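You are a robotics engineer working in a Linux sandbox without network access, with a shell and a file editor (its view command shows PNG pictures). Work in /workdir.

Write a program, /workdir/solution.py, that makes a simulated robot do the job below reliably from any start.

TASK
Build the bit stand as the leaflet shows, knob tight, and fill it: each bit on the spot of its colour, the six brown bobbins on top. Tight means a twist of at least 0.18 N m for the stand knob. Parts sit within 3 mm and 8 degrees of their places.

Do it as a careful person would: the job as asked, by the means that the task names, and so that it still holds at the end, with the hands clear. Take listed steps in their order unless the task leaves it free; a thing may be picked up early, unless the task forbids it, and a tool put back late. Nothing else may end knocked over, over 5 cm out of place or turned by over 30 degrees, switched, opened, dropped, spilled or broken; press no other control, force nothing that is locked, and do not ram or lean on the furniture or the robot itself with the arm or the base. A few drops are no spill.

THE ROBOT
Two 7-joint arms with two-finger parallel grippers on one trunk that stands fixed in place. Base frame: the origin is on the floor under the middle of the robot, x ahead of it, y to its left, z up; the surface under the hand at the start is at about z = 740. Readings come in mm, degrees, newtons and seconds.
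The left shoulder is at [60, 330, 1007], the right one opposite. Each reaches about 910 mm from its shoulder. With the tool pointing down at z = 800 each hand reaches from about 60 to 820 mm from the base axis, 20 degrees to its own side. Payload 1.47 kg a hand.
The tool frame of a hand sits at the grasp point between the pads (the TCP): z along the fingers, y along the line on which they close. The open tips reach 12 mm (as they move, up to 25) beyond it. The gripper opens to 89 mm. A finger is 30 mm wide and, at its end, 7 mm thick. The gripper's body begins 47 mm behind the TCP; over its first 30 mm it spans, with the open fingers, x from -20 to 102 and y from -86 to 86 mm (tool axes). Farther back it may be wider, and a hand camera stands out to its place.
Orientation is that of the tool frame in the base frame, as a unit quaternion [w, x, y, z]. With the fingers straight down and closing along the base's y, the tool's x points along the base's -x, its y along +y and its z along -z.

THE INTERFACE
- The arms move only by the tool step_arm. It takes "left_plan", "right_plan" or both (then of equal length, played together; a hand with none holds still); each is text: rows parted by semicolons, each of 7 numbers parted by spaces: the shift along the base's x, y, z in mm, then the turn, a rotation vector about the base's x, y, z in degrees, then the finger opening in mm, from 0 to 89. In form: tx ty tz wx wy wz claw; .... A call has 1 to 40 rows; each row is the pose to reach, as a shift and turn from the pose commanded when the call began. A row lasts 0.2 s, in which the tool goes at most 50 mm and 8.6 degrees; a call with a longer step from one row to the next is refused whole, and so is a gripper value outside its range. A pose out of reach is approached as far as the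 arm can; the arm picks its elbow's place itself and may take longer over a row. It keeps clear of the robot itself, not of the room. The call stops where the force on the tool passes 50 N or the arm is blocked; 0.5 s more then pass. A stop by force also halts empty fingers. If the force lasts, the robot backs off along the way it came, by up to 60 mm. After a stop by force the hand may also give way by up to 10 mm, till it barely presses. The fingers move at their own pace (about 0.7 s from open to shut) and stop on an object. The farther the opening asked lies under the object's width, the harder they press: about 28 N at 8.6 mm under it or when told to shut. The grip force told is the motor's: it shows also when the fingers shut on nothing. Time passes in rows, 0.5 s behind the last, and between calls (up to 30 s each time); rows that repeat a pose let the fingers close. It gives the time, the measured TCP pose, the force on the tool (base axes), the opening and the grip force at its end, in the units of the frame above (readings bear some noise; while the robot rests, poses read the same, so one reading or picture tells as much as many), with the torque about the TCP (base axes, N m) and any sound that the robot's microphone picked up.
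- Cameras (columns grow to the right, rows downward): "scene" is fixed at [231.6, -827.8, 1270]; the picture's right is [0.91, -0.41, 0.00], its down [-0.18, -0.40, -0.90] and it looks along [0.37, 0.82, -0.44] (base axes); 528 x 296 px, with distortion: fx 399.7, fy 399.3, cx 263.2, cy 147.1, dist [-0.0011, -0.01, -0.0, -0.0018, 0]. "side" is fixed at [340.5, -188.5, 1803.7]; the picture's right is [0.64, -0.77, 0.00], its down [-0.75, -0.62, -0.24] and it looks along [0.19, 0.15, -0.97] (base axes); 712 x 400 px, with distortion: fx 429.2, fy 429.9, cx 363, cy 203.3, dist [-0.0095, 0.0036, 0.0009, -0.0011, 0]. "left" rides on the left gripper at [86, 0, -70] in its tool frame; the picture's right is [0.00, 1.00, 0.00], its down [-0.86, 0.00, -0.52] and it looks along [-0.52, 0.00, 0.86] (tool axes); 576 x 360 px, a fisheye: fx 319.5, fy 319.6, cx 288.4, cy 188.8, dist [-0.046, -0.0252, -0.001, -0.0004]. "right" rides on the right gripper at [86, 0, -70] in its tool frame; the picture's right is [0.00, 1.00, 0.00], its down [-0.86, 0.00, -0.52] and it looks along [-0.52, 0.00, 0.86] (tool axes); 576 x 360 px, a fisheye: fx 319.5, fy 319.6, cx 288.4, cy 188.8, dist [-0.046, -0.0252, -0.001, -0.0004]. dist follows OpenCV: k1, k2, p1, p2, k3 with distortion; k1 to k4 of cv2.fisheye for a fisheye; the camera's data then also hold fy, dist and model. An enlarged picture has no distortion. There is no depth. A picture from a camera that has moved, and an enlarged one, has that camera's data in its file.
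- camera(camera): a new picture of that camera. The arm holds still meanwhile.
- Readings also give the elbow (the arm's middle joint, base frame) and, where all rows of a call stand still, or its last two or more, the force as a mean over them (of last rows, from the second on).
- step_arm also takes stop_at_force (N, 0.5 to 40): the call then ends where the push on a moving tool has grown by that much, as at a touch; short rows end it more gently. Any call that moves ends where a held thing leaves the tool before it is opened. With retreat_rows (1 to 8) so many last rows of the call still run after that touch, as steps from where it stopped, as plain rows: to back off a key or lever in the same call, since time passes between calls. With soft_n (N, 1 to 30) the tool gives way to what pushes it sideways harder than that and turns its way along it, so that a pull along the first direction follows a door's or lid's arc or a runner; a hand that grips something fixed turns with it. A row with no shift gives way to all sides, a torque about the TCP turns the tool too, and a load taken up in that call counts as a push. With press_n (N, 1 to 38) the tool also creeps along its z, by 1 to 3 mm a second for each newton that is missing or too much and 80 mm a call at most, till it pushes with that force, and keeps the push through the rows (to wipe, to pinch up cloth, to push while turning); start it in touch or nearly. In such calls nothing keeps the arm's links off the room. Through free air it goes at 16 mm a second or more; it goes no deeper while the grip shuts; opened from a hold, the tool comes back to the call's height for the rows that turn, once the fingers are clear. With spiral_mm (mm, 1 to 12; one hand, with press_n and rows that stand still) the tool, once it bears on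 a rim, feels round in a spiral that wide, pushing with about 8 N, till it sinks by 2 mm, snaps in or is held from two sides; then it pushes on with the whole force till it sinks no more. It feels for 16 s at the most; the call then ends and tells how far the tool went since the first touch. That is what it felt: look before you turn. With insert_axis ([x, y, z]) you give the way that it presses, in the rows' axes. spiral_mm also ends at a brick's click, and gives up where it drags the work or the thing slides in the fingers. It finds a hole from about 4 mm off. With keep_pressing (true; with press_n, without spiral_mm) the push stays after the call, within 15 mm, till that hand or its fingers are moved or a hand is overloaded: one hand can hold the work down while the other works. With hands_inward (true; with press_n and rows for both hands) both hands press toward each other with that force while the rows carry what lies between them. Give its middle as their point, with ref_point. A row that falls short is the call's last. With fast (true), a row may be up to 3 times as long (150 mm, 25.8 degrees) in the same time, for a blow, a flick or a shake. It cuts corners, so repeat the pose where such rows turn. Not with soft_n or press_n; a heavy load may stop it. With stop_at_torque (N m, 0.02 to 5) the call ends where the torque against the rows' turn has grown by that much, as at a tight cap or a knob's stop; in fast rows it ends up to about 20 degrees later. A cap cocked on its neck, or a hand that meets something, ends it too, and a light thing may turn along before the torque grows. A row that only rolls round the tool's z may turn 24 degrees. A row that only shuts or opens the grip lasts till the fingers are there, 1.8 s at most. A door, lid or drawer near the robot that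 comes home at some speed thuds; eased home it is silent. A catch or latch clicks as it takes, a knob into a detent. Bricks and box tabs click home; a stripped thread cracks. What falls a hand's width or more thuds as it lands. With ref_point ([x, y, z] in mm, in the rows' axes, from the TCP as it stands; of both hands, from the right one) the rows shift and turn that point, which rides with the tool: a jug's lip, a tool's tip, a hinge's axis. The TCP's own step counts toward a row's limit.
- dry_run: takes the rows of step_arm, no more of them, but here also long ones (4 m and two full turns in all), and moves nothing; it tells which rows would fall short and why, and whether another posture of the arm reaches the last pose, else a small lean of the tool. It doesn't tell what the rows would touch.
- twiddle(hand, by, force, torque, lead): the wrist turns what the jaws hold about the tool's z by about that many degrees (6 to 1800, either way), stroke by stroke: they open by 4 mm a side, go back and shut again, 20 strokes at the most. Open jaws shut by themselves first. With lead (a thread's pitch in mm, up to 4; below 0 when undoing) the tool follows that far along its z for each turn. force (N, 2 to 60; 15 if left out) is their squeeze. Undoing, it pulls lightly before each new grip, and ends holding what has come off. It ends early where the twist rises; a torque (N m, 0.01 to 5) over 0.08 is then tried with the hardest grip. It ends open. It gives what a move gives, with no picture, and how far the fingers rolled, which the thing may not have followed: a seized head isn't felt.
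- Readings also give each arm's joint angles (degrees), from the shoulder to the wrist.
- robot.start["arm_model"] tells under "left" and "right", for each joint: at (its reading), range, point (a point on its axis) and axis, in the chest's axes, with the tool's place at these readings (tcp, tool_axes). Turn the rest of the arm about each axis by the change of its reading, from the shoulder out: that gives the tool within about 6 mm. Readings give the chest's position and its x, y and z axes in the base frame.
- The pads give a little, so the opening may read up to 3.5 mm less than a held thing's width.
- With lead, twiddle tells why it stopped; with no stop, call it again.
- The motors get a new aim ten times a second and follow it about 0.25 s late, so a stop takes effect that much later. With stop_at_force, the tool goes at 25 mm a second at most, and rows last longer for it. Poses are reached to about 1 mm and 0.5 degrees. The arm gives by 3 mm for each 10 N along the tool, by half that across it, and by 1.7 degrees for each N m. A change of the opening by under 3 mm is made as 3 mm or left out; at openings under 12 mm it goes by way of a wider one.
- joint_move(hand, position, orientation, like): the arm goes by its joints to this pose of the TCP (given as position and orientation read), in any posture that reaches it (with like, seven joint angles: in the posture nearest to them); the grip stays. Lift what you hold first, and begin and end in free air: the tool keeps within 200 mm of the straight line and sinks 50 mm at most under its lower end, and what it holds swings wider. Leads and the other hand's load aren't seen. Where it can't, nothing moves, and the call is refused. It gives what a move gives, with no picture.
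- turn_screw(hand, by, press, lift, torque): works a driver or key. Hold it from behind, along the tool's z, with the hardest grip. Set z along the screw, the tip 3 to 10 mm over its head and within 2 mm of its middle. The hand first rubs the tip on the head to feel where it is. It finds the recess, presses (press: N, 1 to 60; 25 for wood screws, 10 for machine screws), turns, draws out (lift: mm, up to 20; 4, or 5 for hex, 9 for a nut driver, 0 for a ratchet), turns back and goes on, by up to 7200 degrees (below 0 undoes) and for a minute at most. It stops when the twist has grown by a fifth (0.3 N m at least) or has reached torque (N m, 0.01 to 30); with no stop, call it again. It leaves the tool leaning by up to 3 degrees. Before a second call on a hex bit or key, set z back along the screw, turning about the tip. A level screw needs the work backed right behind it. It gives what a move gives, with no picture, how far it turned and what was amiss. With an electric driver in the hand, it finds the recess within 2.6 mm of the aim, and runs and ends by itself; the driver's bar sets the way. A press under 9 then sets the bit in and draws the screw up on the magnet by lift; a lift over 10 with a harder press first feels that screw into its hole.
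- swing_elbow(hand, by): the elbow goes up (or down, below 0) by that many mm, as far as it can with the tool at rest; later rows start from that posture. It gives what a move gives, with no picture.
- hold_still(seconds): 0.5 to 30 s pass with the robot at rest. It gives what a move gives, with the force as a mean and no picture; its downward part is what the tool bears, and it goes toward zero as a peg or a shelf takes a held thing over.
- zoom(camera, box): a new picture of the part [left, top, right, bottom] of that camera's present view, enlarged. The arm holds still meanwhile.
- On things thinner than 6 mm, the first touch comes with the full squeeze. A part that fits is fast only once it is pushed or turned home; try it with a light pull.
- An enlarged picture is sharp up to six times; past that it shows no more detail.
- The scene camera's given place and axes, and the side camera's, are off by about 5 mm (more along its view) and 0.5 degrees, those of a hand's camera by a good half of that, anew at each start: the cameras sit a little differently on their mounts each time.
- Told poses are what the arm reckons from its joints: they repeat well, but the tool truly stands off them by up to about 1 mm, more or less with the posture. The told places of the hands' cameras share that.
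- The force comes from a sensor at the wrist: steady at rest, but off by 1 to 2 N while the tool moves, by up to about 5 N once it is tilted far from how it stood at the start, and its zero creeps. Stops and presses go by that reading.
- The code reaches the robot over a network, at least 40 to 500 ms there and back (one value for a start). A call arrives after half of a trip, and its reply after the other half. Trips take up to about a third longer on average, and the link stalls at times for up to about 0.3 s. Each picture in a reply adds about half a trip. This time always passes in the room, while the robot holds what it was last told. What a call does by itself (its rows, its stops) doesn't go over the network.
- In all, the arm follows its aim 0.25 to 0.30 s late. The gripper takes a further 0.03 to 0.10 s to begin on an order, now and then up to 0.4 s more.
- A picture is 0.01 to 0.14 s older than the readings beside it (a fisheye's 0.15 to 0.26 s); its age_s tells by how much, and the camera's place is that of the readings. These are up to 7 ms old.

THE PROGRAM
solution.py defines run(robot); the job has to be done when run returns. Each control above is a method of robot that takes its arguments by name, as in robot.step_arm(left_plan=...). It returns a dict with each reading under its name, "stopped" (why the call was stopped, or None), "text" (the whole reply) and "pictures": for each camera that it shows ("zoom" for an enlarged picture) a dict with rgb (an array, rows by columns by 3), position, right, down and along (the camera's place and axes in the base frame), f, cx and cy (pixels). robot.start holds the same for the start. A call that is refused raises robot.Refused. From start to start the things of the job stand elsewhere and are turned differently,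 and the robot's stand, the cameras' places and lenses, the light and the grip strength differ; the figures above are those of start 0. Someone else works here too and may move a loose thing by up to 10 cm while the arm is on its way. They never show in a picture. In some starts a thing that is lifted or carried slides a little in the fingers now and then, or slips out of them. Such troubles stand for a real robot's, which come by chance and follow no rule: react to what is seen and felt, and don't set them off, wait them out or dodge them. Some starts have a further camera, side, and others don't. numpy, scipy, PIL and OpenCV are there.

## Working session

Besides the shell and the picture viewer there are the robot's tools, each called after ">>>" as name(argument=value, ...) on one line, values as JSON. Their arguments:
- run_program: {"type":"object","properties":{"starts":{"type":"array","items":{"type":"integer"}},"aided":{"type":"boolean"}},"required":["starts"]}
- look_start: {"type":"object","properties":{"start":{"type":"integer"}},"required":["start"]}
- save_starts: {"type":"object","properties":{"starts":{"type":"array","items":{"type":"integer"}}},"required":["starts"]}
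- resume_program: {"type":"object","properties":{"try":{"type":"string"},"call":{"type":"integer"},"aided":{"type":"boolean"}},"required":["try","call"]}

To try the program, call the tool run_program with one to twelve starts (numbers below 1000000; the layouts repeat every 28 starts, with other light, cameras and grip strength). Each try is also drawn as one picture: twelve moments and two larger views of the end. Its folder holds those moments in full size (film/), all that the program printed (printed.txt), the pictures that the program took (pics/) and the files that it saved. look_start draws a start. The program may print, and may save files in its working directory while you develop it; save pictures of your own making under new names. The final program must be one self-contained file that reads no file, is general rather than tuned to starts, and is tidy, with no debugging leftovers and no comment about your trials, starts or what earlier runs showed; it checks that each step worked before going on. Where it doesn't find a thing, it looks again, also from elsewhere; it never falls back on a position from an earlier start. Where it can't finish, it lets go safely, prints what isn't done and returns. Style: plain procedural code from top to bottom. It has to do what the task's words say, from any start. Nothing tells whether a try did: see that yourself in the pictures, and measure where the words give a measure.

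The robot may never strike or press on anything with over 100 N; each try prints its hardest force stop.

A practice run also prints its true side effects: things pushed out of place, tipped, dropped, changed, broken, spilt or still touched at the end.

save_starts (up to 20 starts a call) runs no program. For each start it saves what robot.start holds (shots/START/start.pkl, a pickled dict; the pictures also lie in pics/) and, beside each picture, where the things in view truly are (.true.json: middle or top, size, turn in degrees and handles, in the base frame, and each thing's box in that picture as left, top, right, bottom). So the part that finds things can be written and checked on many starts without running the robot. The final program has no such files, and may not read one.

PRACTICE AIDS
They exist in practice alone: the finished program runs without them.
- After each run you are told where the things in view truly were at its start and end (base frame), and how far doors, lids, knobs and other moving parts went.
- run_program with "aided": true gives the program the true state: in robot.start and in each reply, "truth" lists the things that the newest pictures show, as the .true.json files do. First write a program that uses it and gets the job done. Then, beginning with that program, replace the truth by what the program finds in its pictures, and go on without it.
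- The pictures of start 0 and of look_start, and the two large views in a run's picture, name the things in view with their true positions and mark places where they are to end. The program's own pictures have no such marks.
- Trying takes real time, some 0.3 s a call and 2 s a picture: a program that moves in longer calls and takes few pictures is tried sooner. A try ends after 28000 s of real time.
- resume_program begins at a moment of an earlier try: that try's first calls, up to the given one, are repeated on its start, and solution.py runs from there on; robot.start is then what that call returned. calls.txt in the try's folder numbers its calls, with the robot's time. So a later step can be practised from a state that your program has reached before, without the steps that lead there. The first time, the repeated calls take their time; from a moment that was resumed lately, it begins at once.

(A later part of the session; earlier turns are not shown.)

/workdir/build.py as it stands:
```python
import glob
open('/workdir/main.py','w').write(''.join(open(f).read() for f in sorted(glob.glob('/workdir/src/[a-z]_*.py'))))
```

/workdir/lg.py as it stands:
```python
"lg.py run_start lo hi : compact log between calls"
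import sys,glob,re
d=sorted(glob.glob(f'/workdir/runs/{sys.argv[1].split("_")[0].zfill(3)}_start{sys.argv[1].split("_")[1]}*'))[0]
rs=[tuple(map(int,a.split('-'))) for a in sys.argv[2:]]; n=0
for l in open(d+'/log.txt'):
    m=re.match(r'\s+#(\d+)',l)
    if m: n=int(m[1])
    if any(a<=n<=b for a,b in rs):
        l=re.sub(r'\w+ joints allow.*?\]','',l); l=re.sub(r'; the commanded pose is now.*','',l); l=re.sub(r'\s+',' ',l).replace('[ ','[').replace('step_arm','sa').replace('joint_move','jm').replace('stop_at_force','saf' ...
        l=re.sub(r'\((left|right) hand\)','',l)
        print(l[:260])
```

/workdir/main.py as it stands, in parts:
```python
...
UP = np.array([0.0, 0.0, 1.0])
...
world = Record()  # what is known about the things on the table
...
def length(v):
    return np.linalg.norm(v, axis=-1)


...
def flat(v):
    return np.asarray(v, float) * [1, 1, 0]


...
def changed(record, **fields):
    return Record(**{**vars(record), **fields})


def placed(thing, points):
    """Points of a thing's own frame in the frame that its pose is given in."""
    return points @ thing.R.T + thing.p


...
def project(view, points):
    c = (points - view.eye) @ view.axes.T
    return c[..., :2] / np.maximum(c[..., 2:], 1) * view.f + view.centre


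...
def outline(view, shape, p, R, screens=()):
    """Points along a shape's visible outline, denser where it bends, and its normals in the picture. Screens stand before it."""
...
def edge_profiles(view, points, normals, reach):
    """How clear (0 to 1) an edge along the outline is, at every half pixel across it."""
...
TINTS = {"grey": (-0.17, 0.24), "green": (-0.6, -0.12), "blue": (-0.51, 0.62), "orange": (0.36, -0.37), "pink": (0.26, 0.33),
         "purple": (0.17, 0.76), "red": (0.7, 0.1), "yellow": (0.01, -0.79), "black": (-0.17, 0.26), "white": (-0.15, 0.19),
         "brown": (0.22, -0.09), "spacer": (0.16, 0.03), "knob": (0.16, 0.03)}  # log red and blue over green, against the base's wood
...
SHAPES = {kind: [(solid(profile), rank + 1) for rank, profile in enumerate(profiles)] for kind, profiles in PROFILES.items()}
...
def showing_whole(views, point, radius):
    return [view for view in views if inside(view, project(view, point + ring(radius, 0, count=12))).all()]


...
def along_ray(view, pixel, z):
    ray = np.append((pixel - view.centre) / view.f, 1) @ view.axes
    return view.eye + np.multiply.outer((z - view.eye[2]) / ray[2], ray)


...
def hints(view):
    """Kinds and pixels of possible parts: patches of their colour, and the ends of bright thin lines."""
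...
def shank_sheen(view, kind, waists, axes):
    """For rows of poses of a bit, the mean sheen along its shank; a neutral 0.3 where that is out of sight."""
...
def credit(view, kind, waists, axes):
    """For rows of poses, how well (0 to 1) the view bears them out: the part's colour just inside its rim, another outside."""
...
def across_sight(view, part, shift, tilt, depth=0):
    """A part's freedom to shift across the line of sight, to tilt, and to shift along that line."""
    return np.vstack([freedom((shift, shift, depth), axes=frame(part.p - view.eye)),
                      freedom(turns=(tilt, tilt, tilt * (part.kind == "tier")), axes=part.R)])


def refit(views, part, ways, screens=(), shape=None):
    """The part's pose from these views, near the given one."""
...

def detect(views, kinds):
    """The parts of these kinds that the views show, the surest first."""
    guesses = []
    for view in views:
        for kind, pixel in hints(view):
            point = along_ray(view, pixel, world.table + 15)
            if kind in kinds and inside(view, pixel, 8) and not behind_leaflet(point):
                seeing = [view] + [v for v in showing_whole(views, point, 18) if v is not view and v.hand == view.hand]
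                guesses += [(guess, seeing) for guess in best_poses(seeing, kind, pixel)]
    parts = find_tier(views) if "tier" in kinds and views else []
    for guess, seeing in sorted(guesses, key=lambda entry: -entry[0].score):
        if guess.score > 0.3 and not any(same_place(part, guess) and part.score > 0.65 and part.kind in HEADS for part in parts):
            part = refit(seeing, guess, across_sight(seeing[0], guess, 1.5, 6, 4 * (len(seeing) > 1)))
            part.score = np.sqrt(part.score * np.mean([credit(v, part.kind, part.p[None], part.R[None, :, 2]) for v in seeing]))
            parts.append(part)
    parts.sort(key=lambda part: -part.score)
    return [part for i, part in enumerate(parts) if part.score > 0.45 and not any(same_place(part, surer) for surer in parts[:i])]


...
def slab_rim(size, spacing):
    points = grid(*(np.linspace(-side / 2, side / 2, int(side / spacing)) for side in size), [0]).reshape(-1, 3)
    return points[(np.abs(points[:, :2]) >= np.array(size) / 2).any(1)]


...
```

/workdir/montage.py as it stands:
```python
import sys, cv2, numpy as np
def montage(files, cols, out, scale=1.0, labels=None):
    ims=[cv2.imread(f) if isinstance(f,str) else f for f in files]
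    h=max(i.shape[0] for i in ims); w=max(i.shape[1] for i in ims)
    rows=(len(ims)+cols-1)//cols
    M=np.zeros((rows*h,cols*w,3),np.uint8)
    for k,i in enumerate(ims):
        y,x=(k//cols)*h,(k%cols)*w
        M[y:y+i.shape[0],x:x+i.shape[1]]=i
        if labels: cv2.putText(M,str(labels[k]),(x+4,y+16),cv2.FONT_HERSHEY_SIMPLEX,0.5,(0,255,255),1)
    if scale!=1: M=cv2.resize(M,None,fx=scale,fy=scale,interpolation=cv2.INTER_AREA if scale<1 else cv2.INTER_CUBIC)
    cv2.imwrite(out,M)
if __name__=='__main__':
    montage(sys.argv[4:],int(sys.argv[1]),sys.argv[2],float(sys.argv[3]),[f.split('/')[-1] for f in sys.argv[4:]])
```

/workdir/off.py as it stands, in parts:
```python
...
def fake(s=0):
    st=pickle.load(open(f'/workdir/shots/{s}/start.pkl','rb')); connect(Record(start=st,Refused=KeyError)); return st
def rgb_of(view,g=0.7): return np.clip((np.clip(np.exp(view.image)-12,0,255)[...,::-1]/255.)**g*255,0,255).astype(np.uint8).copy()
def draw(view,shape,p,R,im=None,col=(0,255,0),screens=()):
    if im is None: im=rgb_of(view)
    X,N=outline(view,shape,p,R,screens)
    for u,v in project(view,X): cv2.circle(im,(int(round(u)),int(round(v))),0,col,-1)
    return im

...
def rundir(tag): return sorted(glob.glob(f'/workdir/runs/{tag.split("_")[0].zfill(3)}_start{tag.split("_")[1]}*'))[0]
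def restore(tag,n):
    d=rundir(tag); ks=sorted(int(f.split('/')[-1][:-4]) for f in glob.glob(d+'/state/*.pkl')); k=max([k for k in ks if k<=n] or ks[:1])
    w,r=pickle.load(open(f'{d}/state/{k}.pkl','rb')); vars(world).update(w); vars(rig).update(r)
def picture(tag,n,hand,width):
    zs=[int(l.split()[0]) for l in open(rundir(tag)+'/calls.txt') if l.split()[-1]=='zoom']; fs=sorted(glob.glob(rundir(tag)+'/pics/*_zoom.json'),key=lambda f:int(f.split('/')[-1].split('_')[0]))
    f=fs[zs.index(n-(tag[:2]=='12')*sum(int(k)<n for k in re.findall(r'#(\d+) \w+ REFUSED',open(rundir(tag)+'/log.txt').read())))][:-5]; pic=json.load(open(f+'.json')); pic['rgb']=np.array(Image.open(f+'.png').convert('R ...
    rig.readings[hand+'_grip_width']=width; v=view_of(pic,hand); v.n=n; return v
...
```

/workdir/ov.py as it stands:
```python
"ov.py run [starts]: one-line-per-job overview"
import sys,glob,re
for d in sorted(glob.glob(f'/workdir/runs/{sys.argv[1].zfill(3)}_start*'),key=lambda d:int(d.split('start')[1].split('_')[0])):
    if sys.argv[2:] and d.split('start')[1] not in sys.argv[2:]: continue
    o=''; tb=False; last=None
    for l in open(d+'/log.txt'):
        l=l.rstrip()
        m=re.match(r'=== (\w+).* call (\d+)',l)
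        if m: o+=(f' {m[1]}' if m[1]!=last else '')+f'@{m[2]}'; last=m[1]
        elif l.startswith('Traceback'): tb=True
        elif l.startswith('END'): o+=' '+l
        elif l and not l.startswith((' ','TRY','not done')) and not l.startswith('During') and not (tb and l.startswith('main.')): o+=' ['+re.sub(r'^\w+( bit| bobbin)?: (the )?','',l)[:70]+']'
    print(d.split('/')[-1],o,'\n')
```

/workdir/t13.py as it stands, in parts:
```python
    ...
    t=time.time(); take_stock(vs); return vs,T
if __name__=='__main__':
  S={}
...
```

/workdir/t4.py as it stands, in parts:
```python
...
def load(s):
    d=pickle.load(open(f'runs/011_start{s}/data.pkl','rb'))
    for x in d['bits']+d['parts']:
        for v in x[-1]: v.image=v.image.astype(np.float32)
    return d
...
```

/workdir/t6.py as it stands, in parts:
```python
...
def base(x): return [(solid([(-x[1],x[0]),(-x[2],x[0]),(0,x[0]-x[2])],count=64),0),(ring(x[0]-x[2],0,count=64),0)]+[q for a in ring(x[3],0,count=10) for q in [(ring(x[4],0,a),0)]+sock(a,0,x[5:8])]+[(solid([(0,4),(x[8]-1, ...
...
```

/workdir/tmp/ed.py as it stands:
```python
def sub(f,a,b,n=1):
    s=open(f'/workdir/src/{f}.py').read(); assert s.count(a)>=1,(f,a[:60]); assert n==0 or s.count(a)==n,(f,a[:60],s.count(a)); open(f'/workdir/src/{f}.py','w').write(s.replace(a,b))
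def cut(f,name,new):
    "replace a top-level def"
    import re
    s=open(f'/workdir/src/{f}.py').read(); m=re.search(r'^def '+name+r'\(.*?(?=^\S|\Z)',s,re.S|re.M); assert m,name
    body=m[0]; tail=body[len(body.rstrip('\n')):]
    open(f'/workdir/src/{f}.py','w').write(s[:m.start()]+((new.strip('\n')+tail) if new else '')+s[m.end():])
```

View /workdir/tmp/m.png

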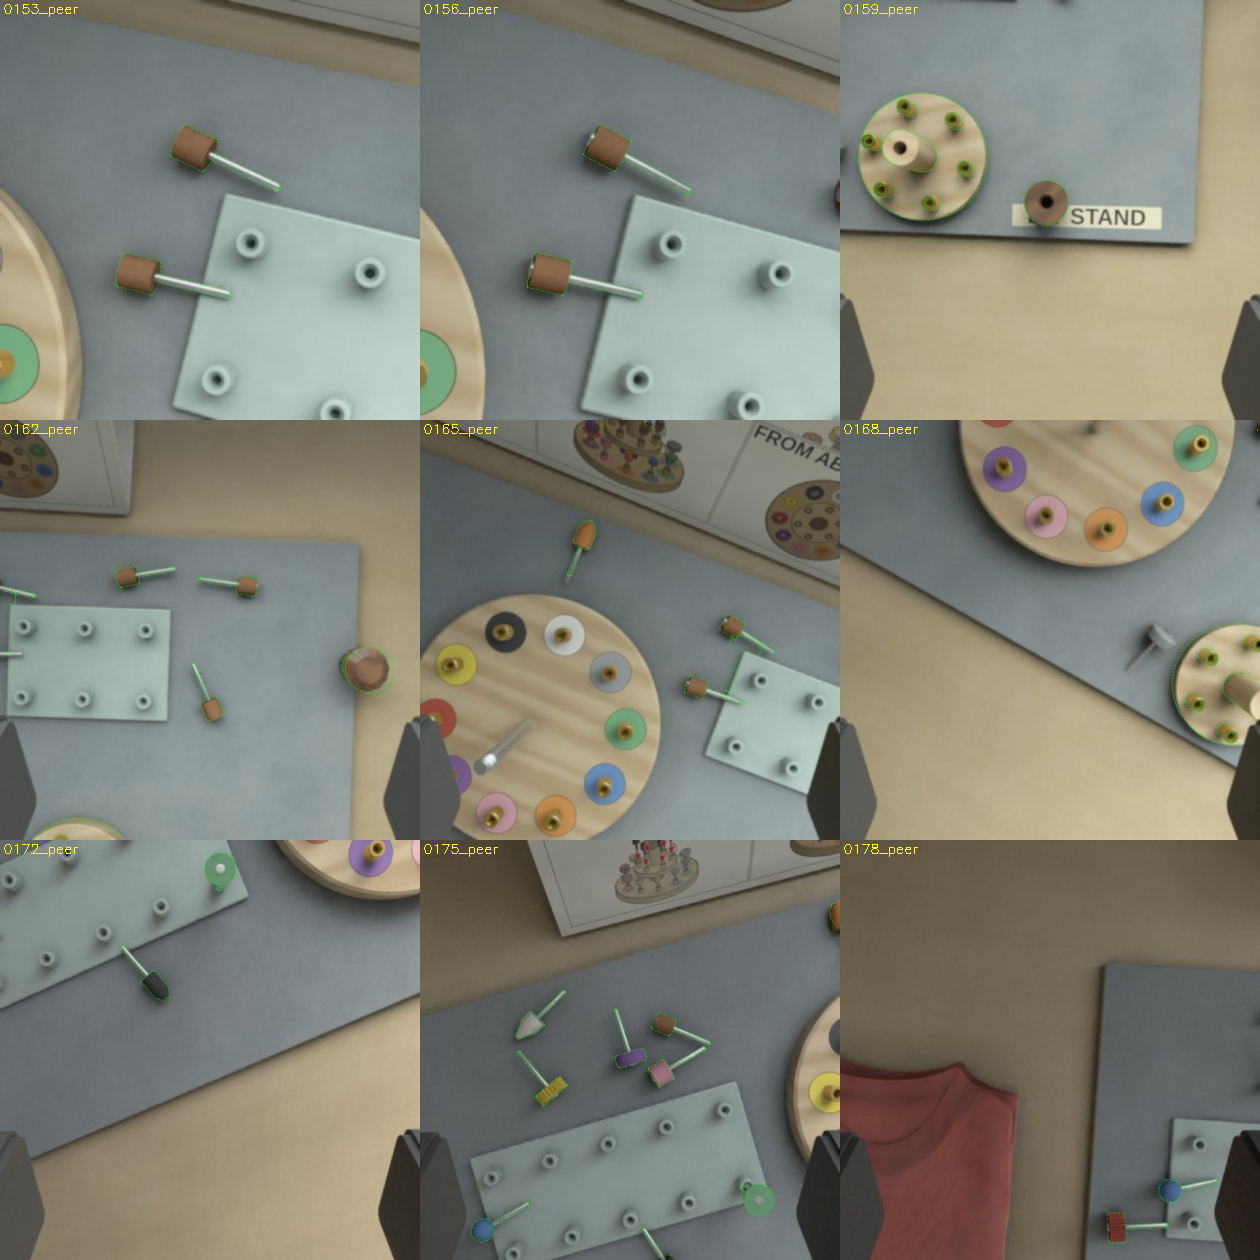

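```bash
cd /workdir && cat > t20.py <<'EOF'
from off import *
import sys
fake(2); restore('20_2',230)
def show(ns,hand='right',kinds={'grey'}):
    vs=[picture('20_2',n,hand,88.6) for n in ns]
    for v in vs: print('  hints',v.n,[ (along_ray(v,px,755).round()[:2]) for k,px in hints(v) if k in kinds])
    M.detect.__globals__
    for p in detect(vs,kinds):
        see=showing_whole(vs,p.p,18) or vs
        print(ns,p.kind,p.p,p.R[:,2],round(p.score,2),'credit',[credit(v,p.kind,p.p[None],p.R[None,:,2]).round(2) for v in see],'sheen',[shank_sheen(v,p.kind,p.p[None],p.R[None,:,2]).round(2) for v in see],'fit',round(refit(see,p,across_sight(see[0],p,.3,1)).score,2))
for ns in ([168],[162,165],[138,141],[153,156],[259,262],[265,268],[70,73]):
    try: show(ns,'left' if ns[0]==70 else 'right')
    except Exception as e: print(ns,e)
EOF
python t20.py
```

```text
  hints 168 [array([ 677., -123.]), array([ 471., -192.]), array([338.,   9.]), array([ 473., -249.]), array([ 558., -111.]), array([ 529., -138.]), array([ 524., -150.]), array([ 483., -143.]), array([ 502., -174.]), array([ 468., -206.]), array([ 468., -193.]), array([ 468., -237.]), array([ 467., -225.])]
[168] grey [ 518.65 -147.7   761.08] [ 0.97 -0.11  0.23] 0.48 credit [array([0.55])] sheen [array([0.43], dtype=float32)] fit 0.42
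[168] grey [ 472.5  -248.7   761.19] [-0.97 -0.15 -0.19] 0.47 credit [array([0.45])] sheen [array([0.34], dtype=float32)] fit 0.51
  hints 162 [array([ 768., -412.]), array([ 640., -465.]), array([ 562., -190.]), array([ 823., -246.]), array([ 753., -291.]), array([ 746., -295.]), array([ 727., -188.]), array([ 685., -182.]), array([ 694., -283.]), array([ 653., -284.]), array([ 685., -298.]), array([ 641., -157.]), array([ 638., -177.]), array([ 639., -218.])]
  hints 165 [array([ 801., -207.]), array([643.,  58.]), array([676., -70.]), array([660., -79.]), array([ 695., -248.]), array([585.,  30.]), array([573., -16.]), array([ 635., -187.]), array([ 637., -208.]), array([ 593., -144.]), array([ 556., -119.]), array([849., -58.]), array([806.,   3.]), array([799., -37.]), array([819., -79.]), array([716., -27.]), array([ 727., -190.]), array([ 725., -162.]), array([ 684., -164.]), array([693., -95.]), array([ 647., -128.]), array([583.,  57.]), array([ 642., -164.]), array([569., -15.]), array([ 641., -155.]), array([ 637., -177.]), array([ 639., -218.]), array([529.,  -3.])]
[162, 165] grey [ 724.1  -161.71  760.34] [ 1.   -0.01 -0.  ] 0.59 credit [array([0.58])] sheen [array([0.51], dtype=float32)] fit 0.59
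[162, 165] grey [713.73 -26.22 760.35] [-1.    0.01  0.07] 0.49 credit [array([0.51])] sheen [array([0.69], dtype=float32)] fit 0.48
  hints 138 [array([766., -40.]), array([683., -76.]), array([665., -80.]), array([603.,   9.]), array([576.,  60.]), array([ 634., -212.]), array([ 636., -230.]), array([ 564., -195.]), array([ 557., -185.]), array([ 808., -143.]), array([688.,  82.]), array([715., -27.]), array([681., 135.]), array([697.,  83.]), array([712., -46.]), array([668.,  75.]), array([622.,  72.]), array([ 727., -186.]), array([653.,  75.]), array([607.,  72.]), array([703., -75.]), array([ 724., -162.]), array([ 685., -165.]), array([603.,   7.]), array([ 685., -162.]), array([ 646., -165.]), array([ 640., -158.]), array([562.,  46.]), array([ 636., -175.]), array([ 639., -212.]), array([ 636., -185.]), array([ 636., -215.]), array([ 563., -116.]), array([534., -84.]), array([520., -36.]), array([531., -80.]), array([ 553., -108.]), array([527., -72.])]
  hints 141 [array([765., -14.]), array([765., -39.]), array([643.,  61.]), array([682., -33.]), array([675., -70.]), array([668., -87.]), array([624., -39.]), array([ 633., -233.]), array([537.,  14.]), array([ 635., -253.]), array([799., -27.]), array([801., -69.]), array([714., -26.]), array([714., -39.]), array([714., -49.]), array([701., -88.]), array([ 726., -192.]), array([ 724., -161.]), array([ 680., -163.]), array([ 633., -134.]), array([ 640., -163.]), array([ 636., -179.]), array([ 639., -224.]), array([ 635., -187.]), array([ 639., -233.]), array([ 636., -219.]), array([542.,  16.])]
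[138, 141] grey [ 723.19 -162.62  755.38] [0.99 0.03 0.16] 0.57 credit [array([0.55]), array([0.58])] sheen [array([0.47], dtype=float32), array([0.52], dtype=float32)] fit 0.55
[138, 141] grey [ 680.14 -162.78  754.46] [0.99 0.03 0.12] 0.54 credit [array([0.53]), array([0.56])] sheen [array([0.49], dtype=float32), array([0.52], dtype=float32)] fit 0.55
[138, 141] grey [618.16  68.04 761.06] [-0.93 -0.25  0.27] 0.48 credit [array([0.46]), array([0.31])] sheen [array([0.4], dtype=float32), array([0.28], dtype=float32)] fit 0.5
[138, 141] grey [716.92 -27.44 760.62] [-0.97 -0.06  0.22] 0.47 credit [array([0.53]), array([0.51])] sheen [array([0.78], dtype=float32), array([0.77], dtype=float32)] fit 0.42
  hints 153 [array([ 792., -162.]), array([ 791., -203.]), array([ 726., -189.]), array([ 689., -163.]), array([ 649., -164.]), array([ 681., -163.]), array([ 640., -164.]), array([ 642., -155.])]
  hints 156 [array([ 791., -150.]), array([ 791., -194.]), array([ 791., -162.]), array([ 791., -206.]), array([ 790., -178.]), array([ 790., -191.]), array([ 725., -190.]), array([ 725., -162.]), array([ 684., -164.]), array([696., -89.]), array([ 668., -117.]), array([ 688., -162.]), array([ 648., -164.]), array([ 675., -162.]), array([ 636., -164.]), array([ 662., -121.]), array([ 641., -154.]), array([ 633., -229.])]
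[153, 156] grey [ 724.46 -164.34  753.86] [ 1.   -0.04  0.01] 0.53 credit [array([0.57]), array([0.57])] sheen [array([0.47], dtype=float32), array([0.51], dtype=float32)] fit 0.49
[153, 156] grey [ 794.68 -165.34  751.63] [-0.94  0.01 -0.33] 0.47 credit [array([0.35]), array([0.41])] sheen [array([0.28], dtype=float32), array([0.28], dtype=float32)] fit 0.52
[153, 156] grey [ 679.37 -163.4   755.28] [ 1.   -0.01  0.1 ] 0.47 credit [array([0.48]), array([0.53])] sheen [array([0.47], dtype=float32), array([0.53], dtype=float32)] fit 0.44
  hints 259 [array([ 471., -193.]), array([ 471., -244.]), array([ 558., -111.]), array([ 526., -130.]), array([ 520., -171.]), array([ 499., -172.]), array([ 524., -154.]), array([ 483., -147.]), array([ 504., -176.]), array([465., -71.]), array([ 467., -208.]), array([ 468., -195.]), array([ 468., -235.])]
  hints 262 [array([ 471., -191.]), array([ 471., -241.]), array([ 565., -116.]), array([ 554., -105.]), array([542., -93.]), array([ 529., -135.]), array([ 500., -173.]), array([ 527., -154.]), array([ 486., -147.]), array([ 505., -172.]), array([ 476., -244.]), array([ 487., -258.]), array([ 468., -214.]), array([ 467., -193.]), array([ 468., -240.])]
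[259, 262] grey [ 522.01 -152.86  758.85] [ 0.96 -0.16  0.23] 0.54 credit [array([0.59]), array([0.44])] sheen [array([0.53], dtype=float32), array([0.38], dtype=float32)] fit 0.55
[259, 262] grey [ 473.86 -244.31  760.97] [ 0.9   0.18 -0.4 ] 0.51 credit [array([0.43]), array([0.4])] sheen [array([0.28], dtype=float32), array([0.2], dtype=float32)] fit 0.4
  hints 265 [array([ 472., -192.]), array([ 471., -243.]), array([ 559., -110.]), array([ 526., -131.]), array([ 521., -172.]), array([ 501., -171.]), array([ 525., -153.]), array([ 483., -147.]), array([ 504., -167.]), array([465., -70.]), array([ 505., -176.]), array([ 467., -207.]), array([ 467., -221.]), array([ 469., -197.]), array([ 469., -236.])]
  hints 268 [array([ 469., -194.]), array([ 476., -251.]), array([ 466., -237.]), array([ 552., -105.]), array([ 500., -173.]), array([ 527., -157.]), array([ 488., -143.]), array([ 466., -194.]), array([ 465., -235.])]
[265, 268] grey [ 522.31 -152.88  761.81] [ 0.96 -0.16  0.23] 0.59 credit [array([0.6]), array([0.53])] sheen [array([0.52], dtype=float32), array([0.5], dtype=float32)] fit 0.61
[265, 268] grey [ 466.57 -243.8   760.78] [ 0.02 -1.    0.07] 0.51 credit [array([0.43]), array([0.36])] sheen [array([0.4], dtype=float32), array([0.35], dtype=float32)] fit 0.51
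  hints 70 [array([768.,  98.]), array([726.,  99.]), array([695.,  87.]), array([741., 150.]), array([697.,  88.])]
  hints 73 [array([767.,  96.]), array([726.,  96.]), array([693.,  85.]), array([738., 148.]), array([696.,  88.]), array([680.,  32.]), array([642.,  51.]), array([665.,  80.]), array([667., 122.]), array([664.,  42.])]
[70, 73] grey [728.65  96.89 759.55] [-1.   -0.06  0.01] 0.64 credit [array([0.72]), array([0.53])] sheen [array([0.78], dtype=float32), array([0.61], dtype=float32)] fit 0.65
```

```bash
cd /workdir && nproc && free -g | head -2 && cat > t21.py <<'EOF'
from off import *
import sys,os
from multiprocessing import Pool
def hands(tag):
    "hand and width of every zoom call"
    out={}; h='left'; w={'l':89,'r':89}; last='l'
    for l in open(rundir(tag)+'/log.txt'):
        m=re.match(r'\s+#(\d+) \w+ ([lr])\S* .* w([\d.]+) g',l)
        if m: last=m[2]; w[last]=float(m[3]); out[int(m[1])]=({'l':'left','r':'right'}[last],w[last])
    return out
def work(tag):
    fake(int(tag.split('_')[1])); H=hands(tag); res=[]
    ns=[int(f[:4]) for f in sorted(os.listdir(rundir(tag)+'/dbg')) if 'peer' in f and int(f[:4])>20]
    for n in ns[:70]:
        restore(tag,n); h,w=H[max(k for k in H if k<n)]
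        v=picture(tag,n,h,w)
        for p in detect([v],set(TINTS)):
            shape=SHAPES[p.kind]; X,N=outline(v,shape,p.p,p.R)
            if len(X)<20: continue
            pr=edge_profiles(v,X,N,2); c=pr[:,pr.shape[1]//2-1:pr.shape[1]//2+2].max(1)
            u=project(v,p.p).astype(int); im=rgb_of(v); r=int(v.f*40/length(p.p-v.eye)); crop=cv2.getRectSubPix(draw(v,shape,p.p,p.R,im.copy()),(2*r,2*r),tuple(map(float,project(v,p.p-12*p.R[:,2]))))
            res.append(dict(tag=tag,n=n,kind=p.kind,p=p.p,R=p.R,score=p.score,c=c,X=(X-p.p)@p.R,crop=cv2.resize(crop,(100,100),interpolation=cv2.INTER_AREA),f=v.f))
    return res
if __name__=='__main__':
    tags=['17_0','17_2','17_3','17_5','17_7','17_9','20_2','20_12']
    with Pool(4) as P: R=sum(P.map(work,tags),[])
    pickle.dump(R,open('tmp/cands.pkl','wb')); print(len(R))
EOF
time python t21.py
```

```text
2
               total        used        free      shared  buff/cache   available
Mem:               3           0           3           0           0           3
1919
real	3m20.153s
user	6m30.360s
sys	0m1.432s
```

```bash
cd /workdir && cat > t22.py <<'EOF'
from off import *
import sys
R=pickle.load(open('tmp/cands.pkl','rb'))
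kinds=sys.argv[1].split(','); lo=float(sys.argv[2]); hi=float(sys.argv[3])
C=[r for r in R if r['kind'] in kinds and lo<r['score']<hi]
for r in C: r['q']=np.percentile(r['c'],25); r['g']=np.exp(np.mean(np.log(r['c']+0.05)))
C.sort(key=lambda r:-r[sys.argv[4]]); print(len(C))
C=C[:96]
im=np.zeros((100*((len(C)+11)//12),1200,3),np.uint8)
for i,r in enumerate(C):
    c=r['crop'].copy(); cv2.putText(c,f"{r['score']*100:.0f} {r['q']*100:.0f} {r['g']*100:.0f}",(2,12),0,.42,(0,255,255),1); im[i//12*100:i//12*100+100,i%12*100:i%12*100+100]=c
cv2.imwrite('tmp/m.png',im)
EOF
python t22.py grey 0.45 1 g
```

```text
345
```

View /workdir/tmp/m.png

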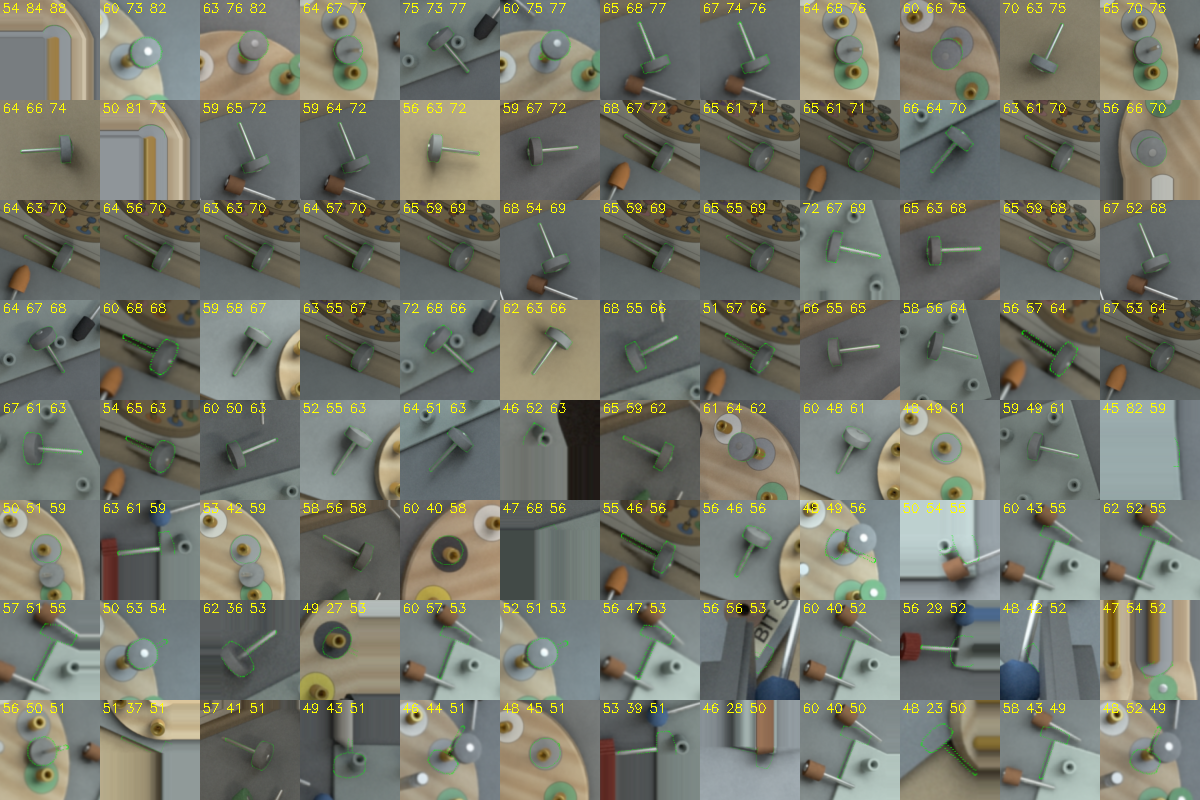

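```bash
cd /workdir && cat > t22.py <<'EOF'
from off import *
import sys
R=pickle.load(open('tmp/cands.pkl','rb'))
kinds=sys.argv[1].split(','); lo=float(sys.argv[2]); hi=float(sys.argv[3])
for r in R: r['g']=np.exp(np.mean(np.log(r['c']+0.03))); r['new']=r['score']*(r['g']/np.mean(r['c']+.03))**1.0
C=[r for r in R if (r['kind'] in kinds or kinds==['all'] and r['kind']!='grey') and lo<r['new']<hi and len(r['c'])>60]
C.sort(key=lambda r:-r['new']); print(len(C))
D=[]
for r in C:
    if sum(d['tag']==r['tag'] and d['kind']==r['kind'] and length(flat(d['p']-r['p']))<8 for d in D)<1: D.append(r)
C=D[:120]; print(len(D))
im=np.zeros((100*((len(C)+11)//12),1200,3),np.uint8)
for i,r in enumerate(C):
    c=r['crop'].copy(); cv2.putText(c,f"{r['score']*100:.0f} {r['new']*100:.0f} {r['kind'][:4]}",(2,12),0,.42,(0,255,255),1); im[i//12*100:i//12*100+100,i%12*100:i%12*100+100]=c
cv2.imwrite('tmp/m.png',im)
EOF
python t22.py all 0.5 0.64
```

```text
307
126
```

View /workdir/tmp/m.png

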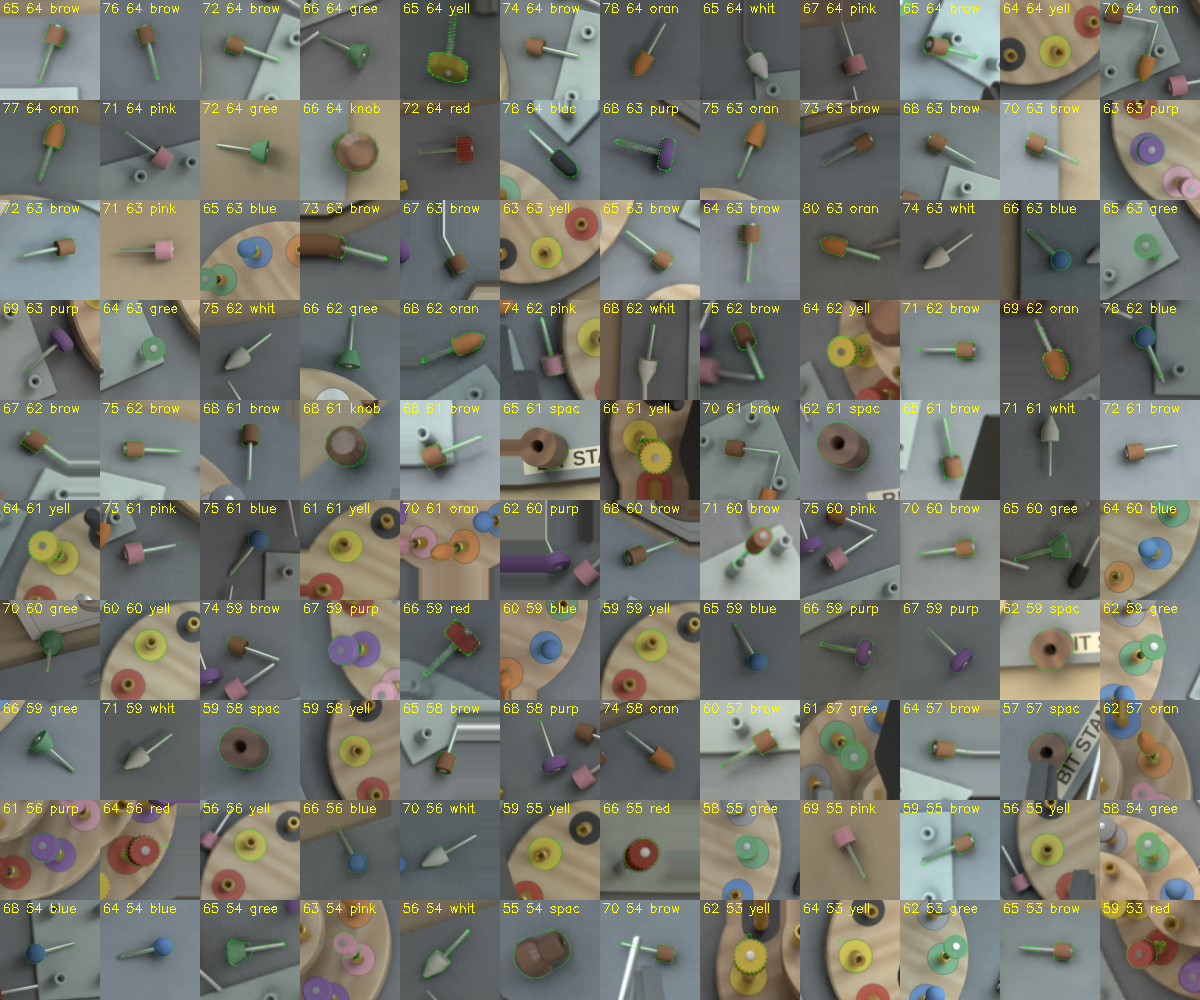

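```bash
cd /workdir && cat > t23.py <<'EOF'
from off import *
import sys
R=pickle.load(open('tmp/cands.pkl','rb')); fake(0)
C=[]
for r in R:
    if r['kind']!='grey' or len(r['c'])<60: continue
    restore(r['tag'],r['n']); part=Record(**r)
    rims=np.vstack([placed(s,slab_rim(s.size,2)) for s in [world.mat]+world.racks])
    sh=placed(part,np.outer([-32,-22,-12],UP)); r['rim']=length(flat(sh[:,None]-rims)).min(1).max()
    r['g']=np.exp(np.mean(np.log(r['c']+0.05)))
    if r['rim']>5 and length(flat(r['p']-world.base.p))>85: C.append(r)
C.sort(key=lambda r:-r['score']); print(len(C))
D=[]
for r in C:
    if sum(d['tag']==r['tag'] and length(flat(d['p']-r['p']))<8 for d in D)<3: D.append(r)
C=D[:120]; print(len(D))
im=np.zeros((100*((len(C)+11)//12),1200,3),np.uint8)
for i,r in enumerate(C):
    c=r['crop'].copy(); cv2.putText(c,f"{r['score']*100:.0f} {r['g']*100:.0f} {r['rim']:.0f}",(2,12),0,.42,(0,255,255),1); im[i//12*100:i//12*100+100,i%12*100:i%12*100+100]=c
cv2.imwrite('tmp/m.png',im)
EOF
python t23.py
```

```text
234
191
```

View /workdir/tmp/m.png

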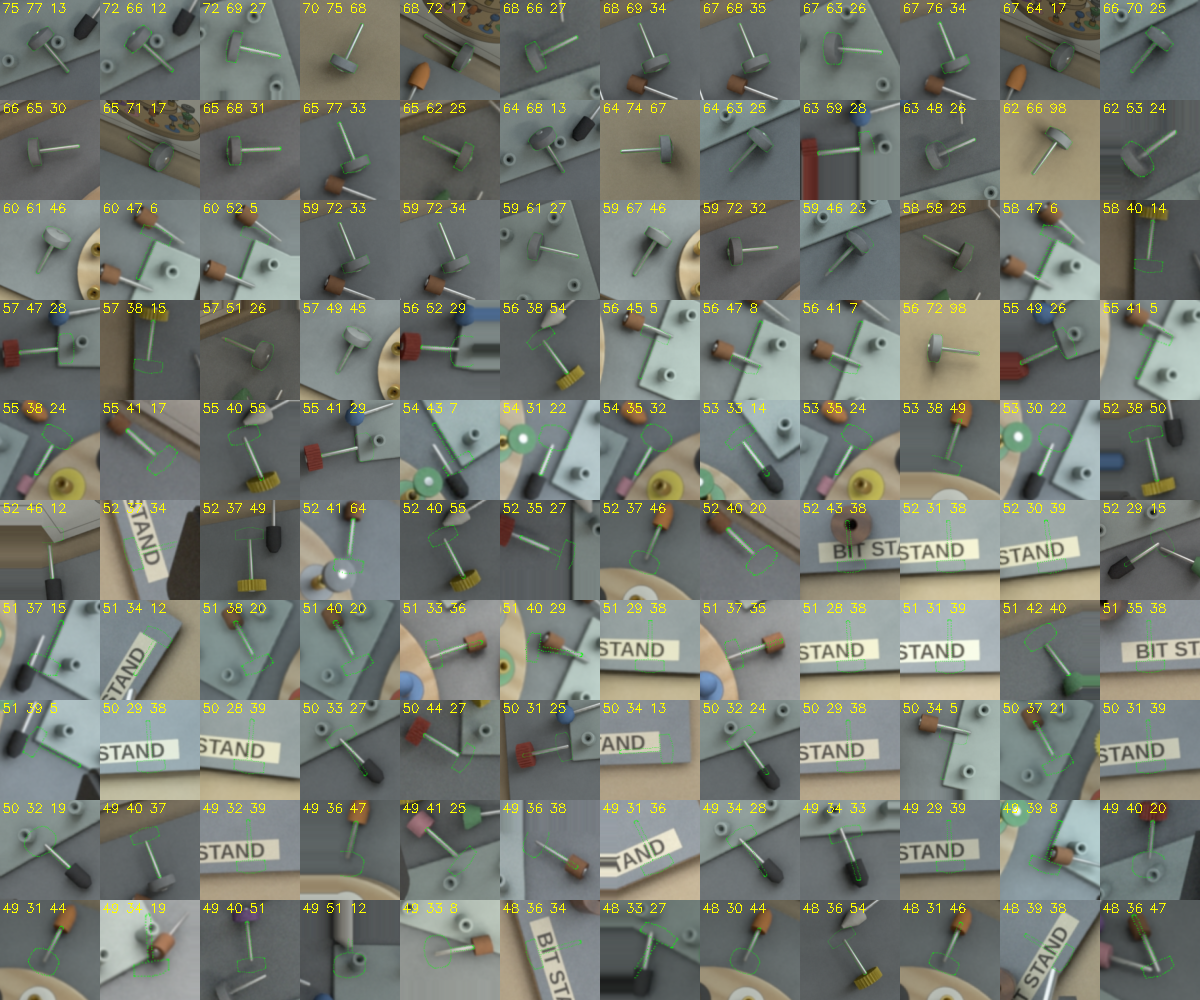

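```bash
cd /workdir/tmp && cat > e1.py <<'EOF'
from ed import *
sub('e_scene','''def detect(views, kinds):''','''def certainty(views, part):
    """How sure (0 to 1) a fitted guess is. A grey head has the mat's colour, so it takes an unbroken outline to tell one."""
    looks = np.mean([credit(view, part.kind, part.p[None], part.R[None, :, 2]) for view in views])
    if part.kind != "grey" or part.score == 0:
        return np.sqrt(part.score * looks)
    traces = [(view, *outline(view, SHAPES["grey"], part.p, part.R)) for view in views]
    clarity = np.concatenate([edge_profiles(*trace, 1).max(1) for trace in traces if len(trace[1])] or [[0]])
    return min(np.exp(np.log(clarity + 0.05).mean()), looks + 0.1) + 0.03


def detect(views, kinds):''')
sub('e_scene','''            part.score = np.sqrt(part.score * np.mean([credit(v, part.kind, part.p[None], part.R[None, :, 2]) for v in seeing]))
            parts.append(part)
''','''            parts.append(changed(part, score=certainty(seeing, part)))
''')
EOF
python e1.py; cd .. && python build.py; python t20.py | grep -v hints | cut -c1-100; python ov.py 17 9; python lg.py 17_9 590-660 | cut -c1-260
```

```text
[168] grey [ 472.5  -248.7   761.19] [-0.97 -0.15 -0.19] 0.52 credit [array([0.45])] sheen [array([0
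[162, 165] grey [ 724.1  -161.71  760.34] [ 1.   -0.01 -0.  ] 0.5 credit [array([0.58])] sheen [arra
[138, 141] grey [ 723.68 -164.7   759.94] [ 0.97 -0.06  0.23] 0.52 credit [array([0.57]), array([0.4
[138, 141] grey [ 680.14 -162.78  754.46] [0.99 0.03 0.12] 0.48 credit [array([0.53]), array([0.56])
[153, 156] grey [ 794.68 -165.34  751.63] [-0.94  0.01 -0.33] 0.47 credit [array([0.35]), array([0.4
[153, 156] grey [ 724.46 -164.34  753.86] [ 1.   -0.04  0.01] 0.46 credit [array([0.57]), array([0.5
[259, 262] grey [ 522.01 -152.86  758.85] [ 0.96 -0.16  0.23] 0.65 credit [array([0.59]), array([0.4
[265, 268] grey [ 522.31 -152.88  761.81] [ 0.96 -0.16  0.23] 0.69 credit [array([0.6]), array([0.53
[265, 268] grey [ 466.57 -243.8   760.78] [ 0.02 -1.    0.07] 0.55 credit [array([0.43]), array([0.3
[70, 73] grey [728.65  96.9  759.58] [-1.   -0.06  0.  ] 0.75 credit [array([0.71]), array([0.53])] 
017_start9  grey@67 green@99 blue@132@156 [right hand did not get where it was sent]@195 orange@201 pink@232@256 purple@292@316 red@354@378 yellow@431 black@464 white@506 spacer@541 tier@584 knob@623@648 [no loose knob part is in sight]@716 [no loose knob part is in sight]@778 [no loose knob part is in sight]@826 [no loose knob part is in sight]@881 [no loose knob part is in sight]@949 [no loose knob part is in sight]@1022@1071 [knob is not right in its place] [dev.Cut: too many setbacks] END calls 1123 real 2481 cpu 129 

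 #592 sa l3 t1044 p[419.9 499.6 1019.8] w26.7 g0.0 F[-0.4 0.4 0.6] M-0.03 J[-24 -35 -6 149 18 40 -42] 
 #593 jm r t1046 p[419.3 -499.7 1020. ] w88.8 g0.1 F[-0.4 -0.4 0. ] M0.04 J[-24 -35 -6 149 17 40 -41] 
 #594 jm l t1048 p[600.1 239.3 1013.4] w26.7 g0.0 F[-0.7 0.4 0.5] M0.0 J[3 4 4 109 6 55 -95] 
 #595 jm l t1051 p[546.6 -156.7 975. ] w26.7 g0.0 F[-0.7 0.3 0.6] M0.0 J[46 39 1 62 -6 70 -149] 
 #596 sa l6 {'saf': 5} t1058 p[546.8 -158.6 839.2] w26.7 g0.1 F[-0.7 0.3 0.6] M0.0 J[45 45 2 76 -8 52 -146] 
 fit hover_over n[598] d[0.93 0.66 0. ] t[-0.14 -0.56 0.17] s0.72 
 fit hover_over n[598] d[0.01 -0.01 0. ] t[0.04 0.03 -0.06] s0.72 
 #599 sa l1 t1060 p[547. -157.3 840. ] w26.7 g0.1 F[-0.7 0.3 0.7] M-0.01 J[45 44 2 77 -9 50 -146] 
 #600 sa l12 {'saf': 3} t1063 p[547.1 -157.2 807.7] w26.7 g0.1 F[-0.6 0.4 0.5] M-0.01 J[46 47 0 78 -7 47 -146] 
 #601 sa l3 t1065 p[547.1 -157.1 807.2] w22.1 g24.8 F[-0.4 0.6 0.4] M0.01 J[46 47 0 78 -7 47 -146] 
 #602 sa l2 t1066 p[546.5 -156.9 857.2] w22.1 g25.4 F[-1. 0.6 -0.8] M0.0 J[46 43 1 76 -8 52 -146] 
 fit check_grip n[604] d[0.36 0.08 0.51] t[-0.01 0.9 -0.28] s0.71 
 fit check_grip n[604] d[0.43 0.06 0.46] t[-0.01 0.95 -0.09] s0.71 
 grip <kind=tier p=[-6.67 0.18 13.77] R=[-0.19 0.01 -0.98] lean=10 station=0.00 hand=left> 
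 #605 sa l6 t1069 p[547.2 -156.8 974.5] w22.1 g24.9 F[-0.7 0.2 -0.9] M-0.01 J[45 38 3 64 -8 69 -148] 
 #606 jm l t1072 p[632.1 46.9 975.5] w22.1 g25.1 F[-0.5 0.2 -0.5] M-0.02 J[31 40 -2 58 -9 86 -69] 
 #607 sa l6 {'saf': 5} t1074 p[631.5 47.5 947.9] w22.1 g25.0 F[-0.7 0.5 0. ] M-0.03 J[31 39 -2 64 -9 81 -68] 
 #610 sa l2 t1077 p[559. 59.9 948.6] w22.1 g25.0 F[-0.5 0.4 -0.5] M-0.02 J[33 23 0 89 -10 73 -64] 
 fit find_rod n[609, 612] d[-0.5 -0.13 -0.87] t[0. 0. 0.] s0.69 
 #613 sa l2 t1080 p[571.9 3. 940.8] w22.1 g25.0 F[-1.1 0.4 -0.3] M-0.05 J[36 33 1 75 -10 77 -61] 
 fit check_grip n[615] d[-0.15 0.03 0.01] t[-0.24 -0.21 -0.11] s0.66 
 fit check_grip n[615] d[-0.19 -0.14 0.16] t[-0.04 -0.23 -0.23] s0.66 
 grip <kind=tier p=[-6.68 0.33 13.76] R=[-0.19 0.01 -0.98] lean=10 station=0.00 hand=left> 
 #616 sa l1 t1082 p[573.3 2.1 932.2] w22.1 g25.2 F[-0.6 0.3 -0.3] M-0.02 J[35 34 1 76 -10 76 -61] 
 #617 sa l10 {'saf': 3} t1085 p[573.5 1.8 912.2] w22.1 g24.9 F[-0.6 0.4 -0.5] M-0.03 J[35 34 1 78 -10 74 -60] 
 #618 sa l12 {'saf': 6, 'soft_n': 4} t1088 p[573.4 1.8 858.1] w22.1 g25.4 F[-0.8 0.8 0.9] M-0.02 J[35 37 1 82 -11 66 -59] STOP row 12 : touch; the commanded pose now lies on the row's line, as far along as the tool got 
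 #619 sa l3 t1090 p[573.4 1.8 858.2] w26.4 g0.1 F[-0.5 0.5 0.8] M-0.02 J[35 37 1 82 -11 66 -59] 
 #620 sa l1 t1090 p[572.9 2.5 882. ] w26.4 g0.1 F[-0.5 0.6 0.4] M-0.02 J[35 36 1 81 -11 69 -59] 
 seat tier (array([0.15, -0.12, 1.32]), 0.63) 
 #623 sa l6 t1094 p[573.7 1.9 975.4] w26.4 g0.0 F[-0.6 0.3 0.3] M-0.03 J[35 33 2 70 -10 83 -61] 
=== knob call 623 t1094 real 1425 cpu 69 
 #624 jm l t1097 p[420.6 499.7 1020.3] w26.4 g0.1 F[-0.6 0.5 0.3] M-0.04 J[-24 -35 -6 149 18 40 -41] 
 #625 jm r t1098 p[649.1 -461.6 980.2] w88.8 g0.0 F[-0.3 -0.2 -0.8] M0.02 J[-13 7 -1 120 37 23 -33] 
 #628 jm r t1102 p[662.3 -366.3 980.9] w88.8 g0.0 F[-0.2 -0.5 -0.2] M0.05 J[1 7 -3 120 -35 22 31] 
 stock 0.6s knob67@710,-422,750/-1.0 
 plan_fitting 0.1s <kind=knob p=[709.83 -421.72 750.3 ] R=[-0. 0. -1.] score=0.67> [[left, right], None] 
 plan_shifting 0.7s [right, <kind=knob p=[-9. 0. 17.] R=[-0.87 0. 0.5 ] lean=120 station=0>, [711.72 -411.71 766.61], z[-0.16 -0.85 -0.5 ]] 
 #631 sa r3 t1106 p[662.2 -366.5 980.8] w35.3 g0.0 F[-0.4 -0.7 0. ] M0.08 J[1 7 -3 120 -35 22 31] 
 #632 jm r t1109 p[711.2 -411.9 974.5] w35.3 g0.1 F[0.4 -1. 0.6] M-0.09 J[17 60 -14 42 -45 99 108] 
 #633 sa r6 {'saf': 5} t1117 p[710.8 -411.7 799.4] w35.3 g0.1 F[0.4 -0.8 1. ] M-0.07 J[16 72 -13 46 -42 89 121] 
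 fit hover_over n[635] d[0.07 0.07 0. ] t[-0.8 -0.69 0. ] s0.63 
 fit hover_over n[635] d[0.04 0.01 0. ] t[-0.05 -0.14 0. ] s0.62 
 #636 sa r1 t1119 p[711.8 -411.9 798.8] w35.3 g0.1 F[0.4 -0.9 0.8] M-0.09 J[16 72 -14 47 -42 88 122] 
 #637 sa r12 {'saf': 3} t1122 p[712.1 -411.1 766. ] w35.3 g0.1 F[0.2 -0.8 0.6] M-0.05 J[16 77 -14 43 -42 88 123] 
 #638 sa r3 t1123 p[712.1 -411.1 766. ] w29.7 g24.7 F[0.4 -1. 0.7] M-0.07 J[16 77 -14 43 -42 88 123] 
 #639 sa r2 t1124 p[711.8 -411.4 815.5] w29.7 g24.4 F[0.5 -0.8 0.4] M-0.1 J[17 70 -14 48 -42 88 121] 
 fit check_grip n[641] d[0.08 0.72 -0.17] t[0.69 0.91 -0.01] s0.72 
 fit check_grip n[641] d[0.11 0.29 -3.08] t[2.72 0.6 0.02] s0.75 
 grip <kind=knob p=[-8.89 0.05 16.52] R=[-0.87 0.02 0.49] lean=120 station=0 hand=right> 
 #642 sa r6 t1128 p[709.4 -411.9 975.9] w29.7 g24.8 F[0.6 -0.6 0.7] M-0.11 J[19 58 -17 46 -43 97 110] 
 #643 jm r t1130 p[646.6 -338. 991.3] w29.7 g24.8 F[0.5 -0.7 -0.3] M-0.05 J[9 32 -8 68 -8 89 83] 
 #644 jm r t1132 p[542.2 -214.1 975.1] w29.7 g24.9 F[-0.4 -1.1 -0.6] M-0.08 J[0 14 2 100 26 81 56] 
 #645 sa r6 {'saf': 5} t1139 p[542.5 -213.5 792.8] w29.7 g24.8 F[0. -0.8 -0.1] M-0.02 J[0 29 3 110 30 59 45] 
 #646 sa r9 {'saf': 2} t1142 p[543. -213.7 778.2] w29.7 g25.3 F[-0.1 -0.8 0. ] M-0.03 J[0 30 3 110 30 57 44] STOP row 9 : touch; the commanded pose now lies on the row's line, as far along as the tool got 
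 #647 sa r3 t1143 p[543. -213.6 778.2] w35.3 g0.0 F[-0.2 -0.5 -0.3] M-0.03 J[0 30 3 110 30 57 44] 
 #648 sa r6 t1145 p[541.8 -214.2 974.1] w35.3 g0.0 F[-0.2 -0.7 -0.6] M-0.04 J[0 14 2 100 26 81 56] 
=== knob call 648 t1145 real 1492 cpu 71 
 #649 sa r3 t1147 p[542.2 -214.2 975. ] w88.8 g0.1 F[0.1 -0.6 -0.3] M-0.01 J[0 14 2 100 26 81 56] 
 #650 jm r t1149 p[531.7 -259.9 985.8] w88.8 g0.1 F[-0.3 -0.5 -0.5] M0.03 J[8 -14 -4 138 27 34 -26] 
 #653 jm r t1153 p[476.2 -175.9 981.1] w88.8 g0.1 F[-0.3 -0.6 -0.1] M0.06 J[13 -24 10 151 -32 22 32] 
 stock 0.5s brown75@611,-243,755/0.0 
 #656 jm r t1156 p[529.5 -253.5 986. ] w88.8 g0.0 F[-0.2 -0.5 0. ] M0.03 J[9 -14 -4 138 26 34 -26] 
 #659 jm r t1160 p[468.9 -166.8 981. ] w88.8 g0.1 F[-0.1 -0.7 -0.1] M0.08 J[15 -25 10 152 -31 22 32] 
 stock 1.0s brown80@677,-312,755/-0.0 brown76@610,-242,755/-0.0 brown71@628,-138,757/-0.4 
```

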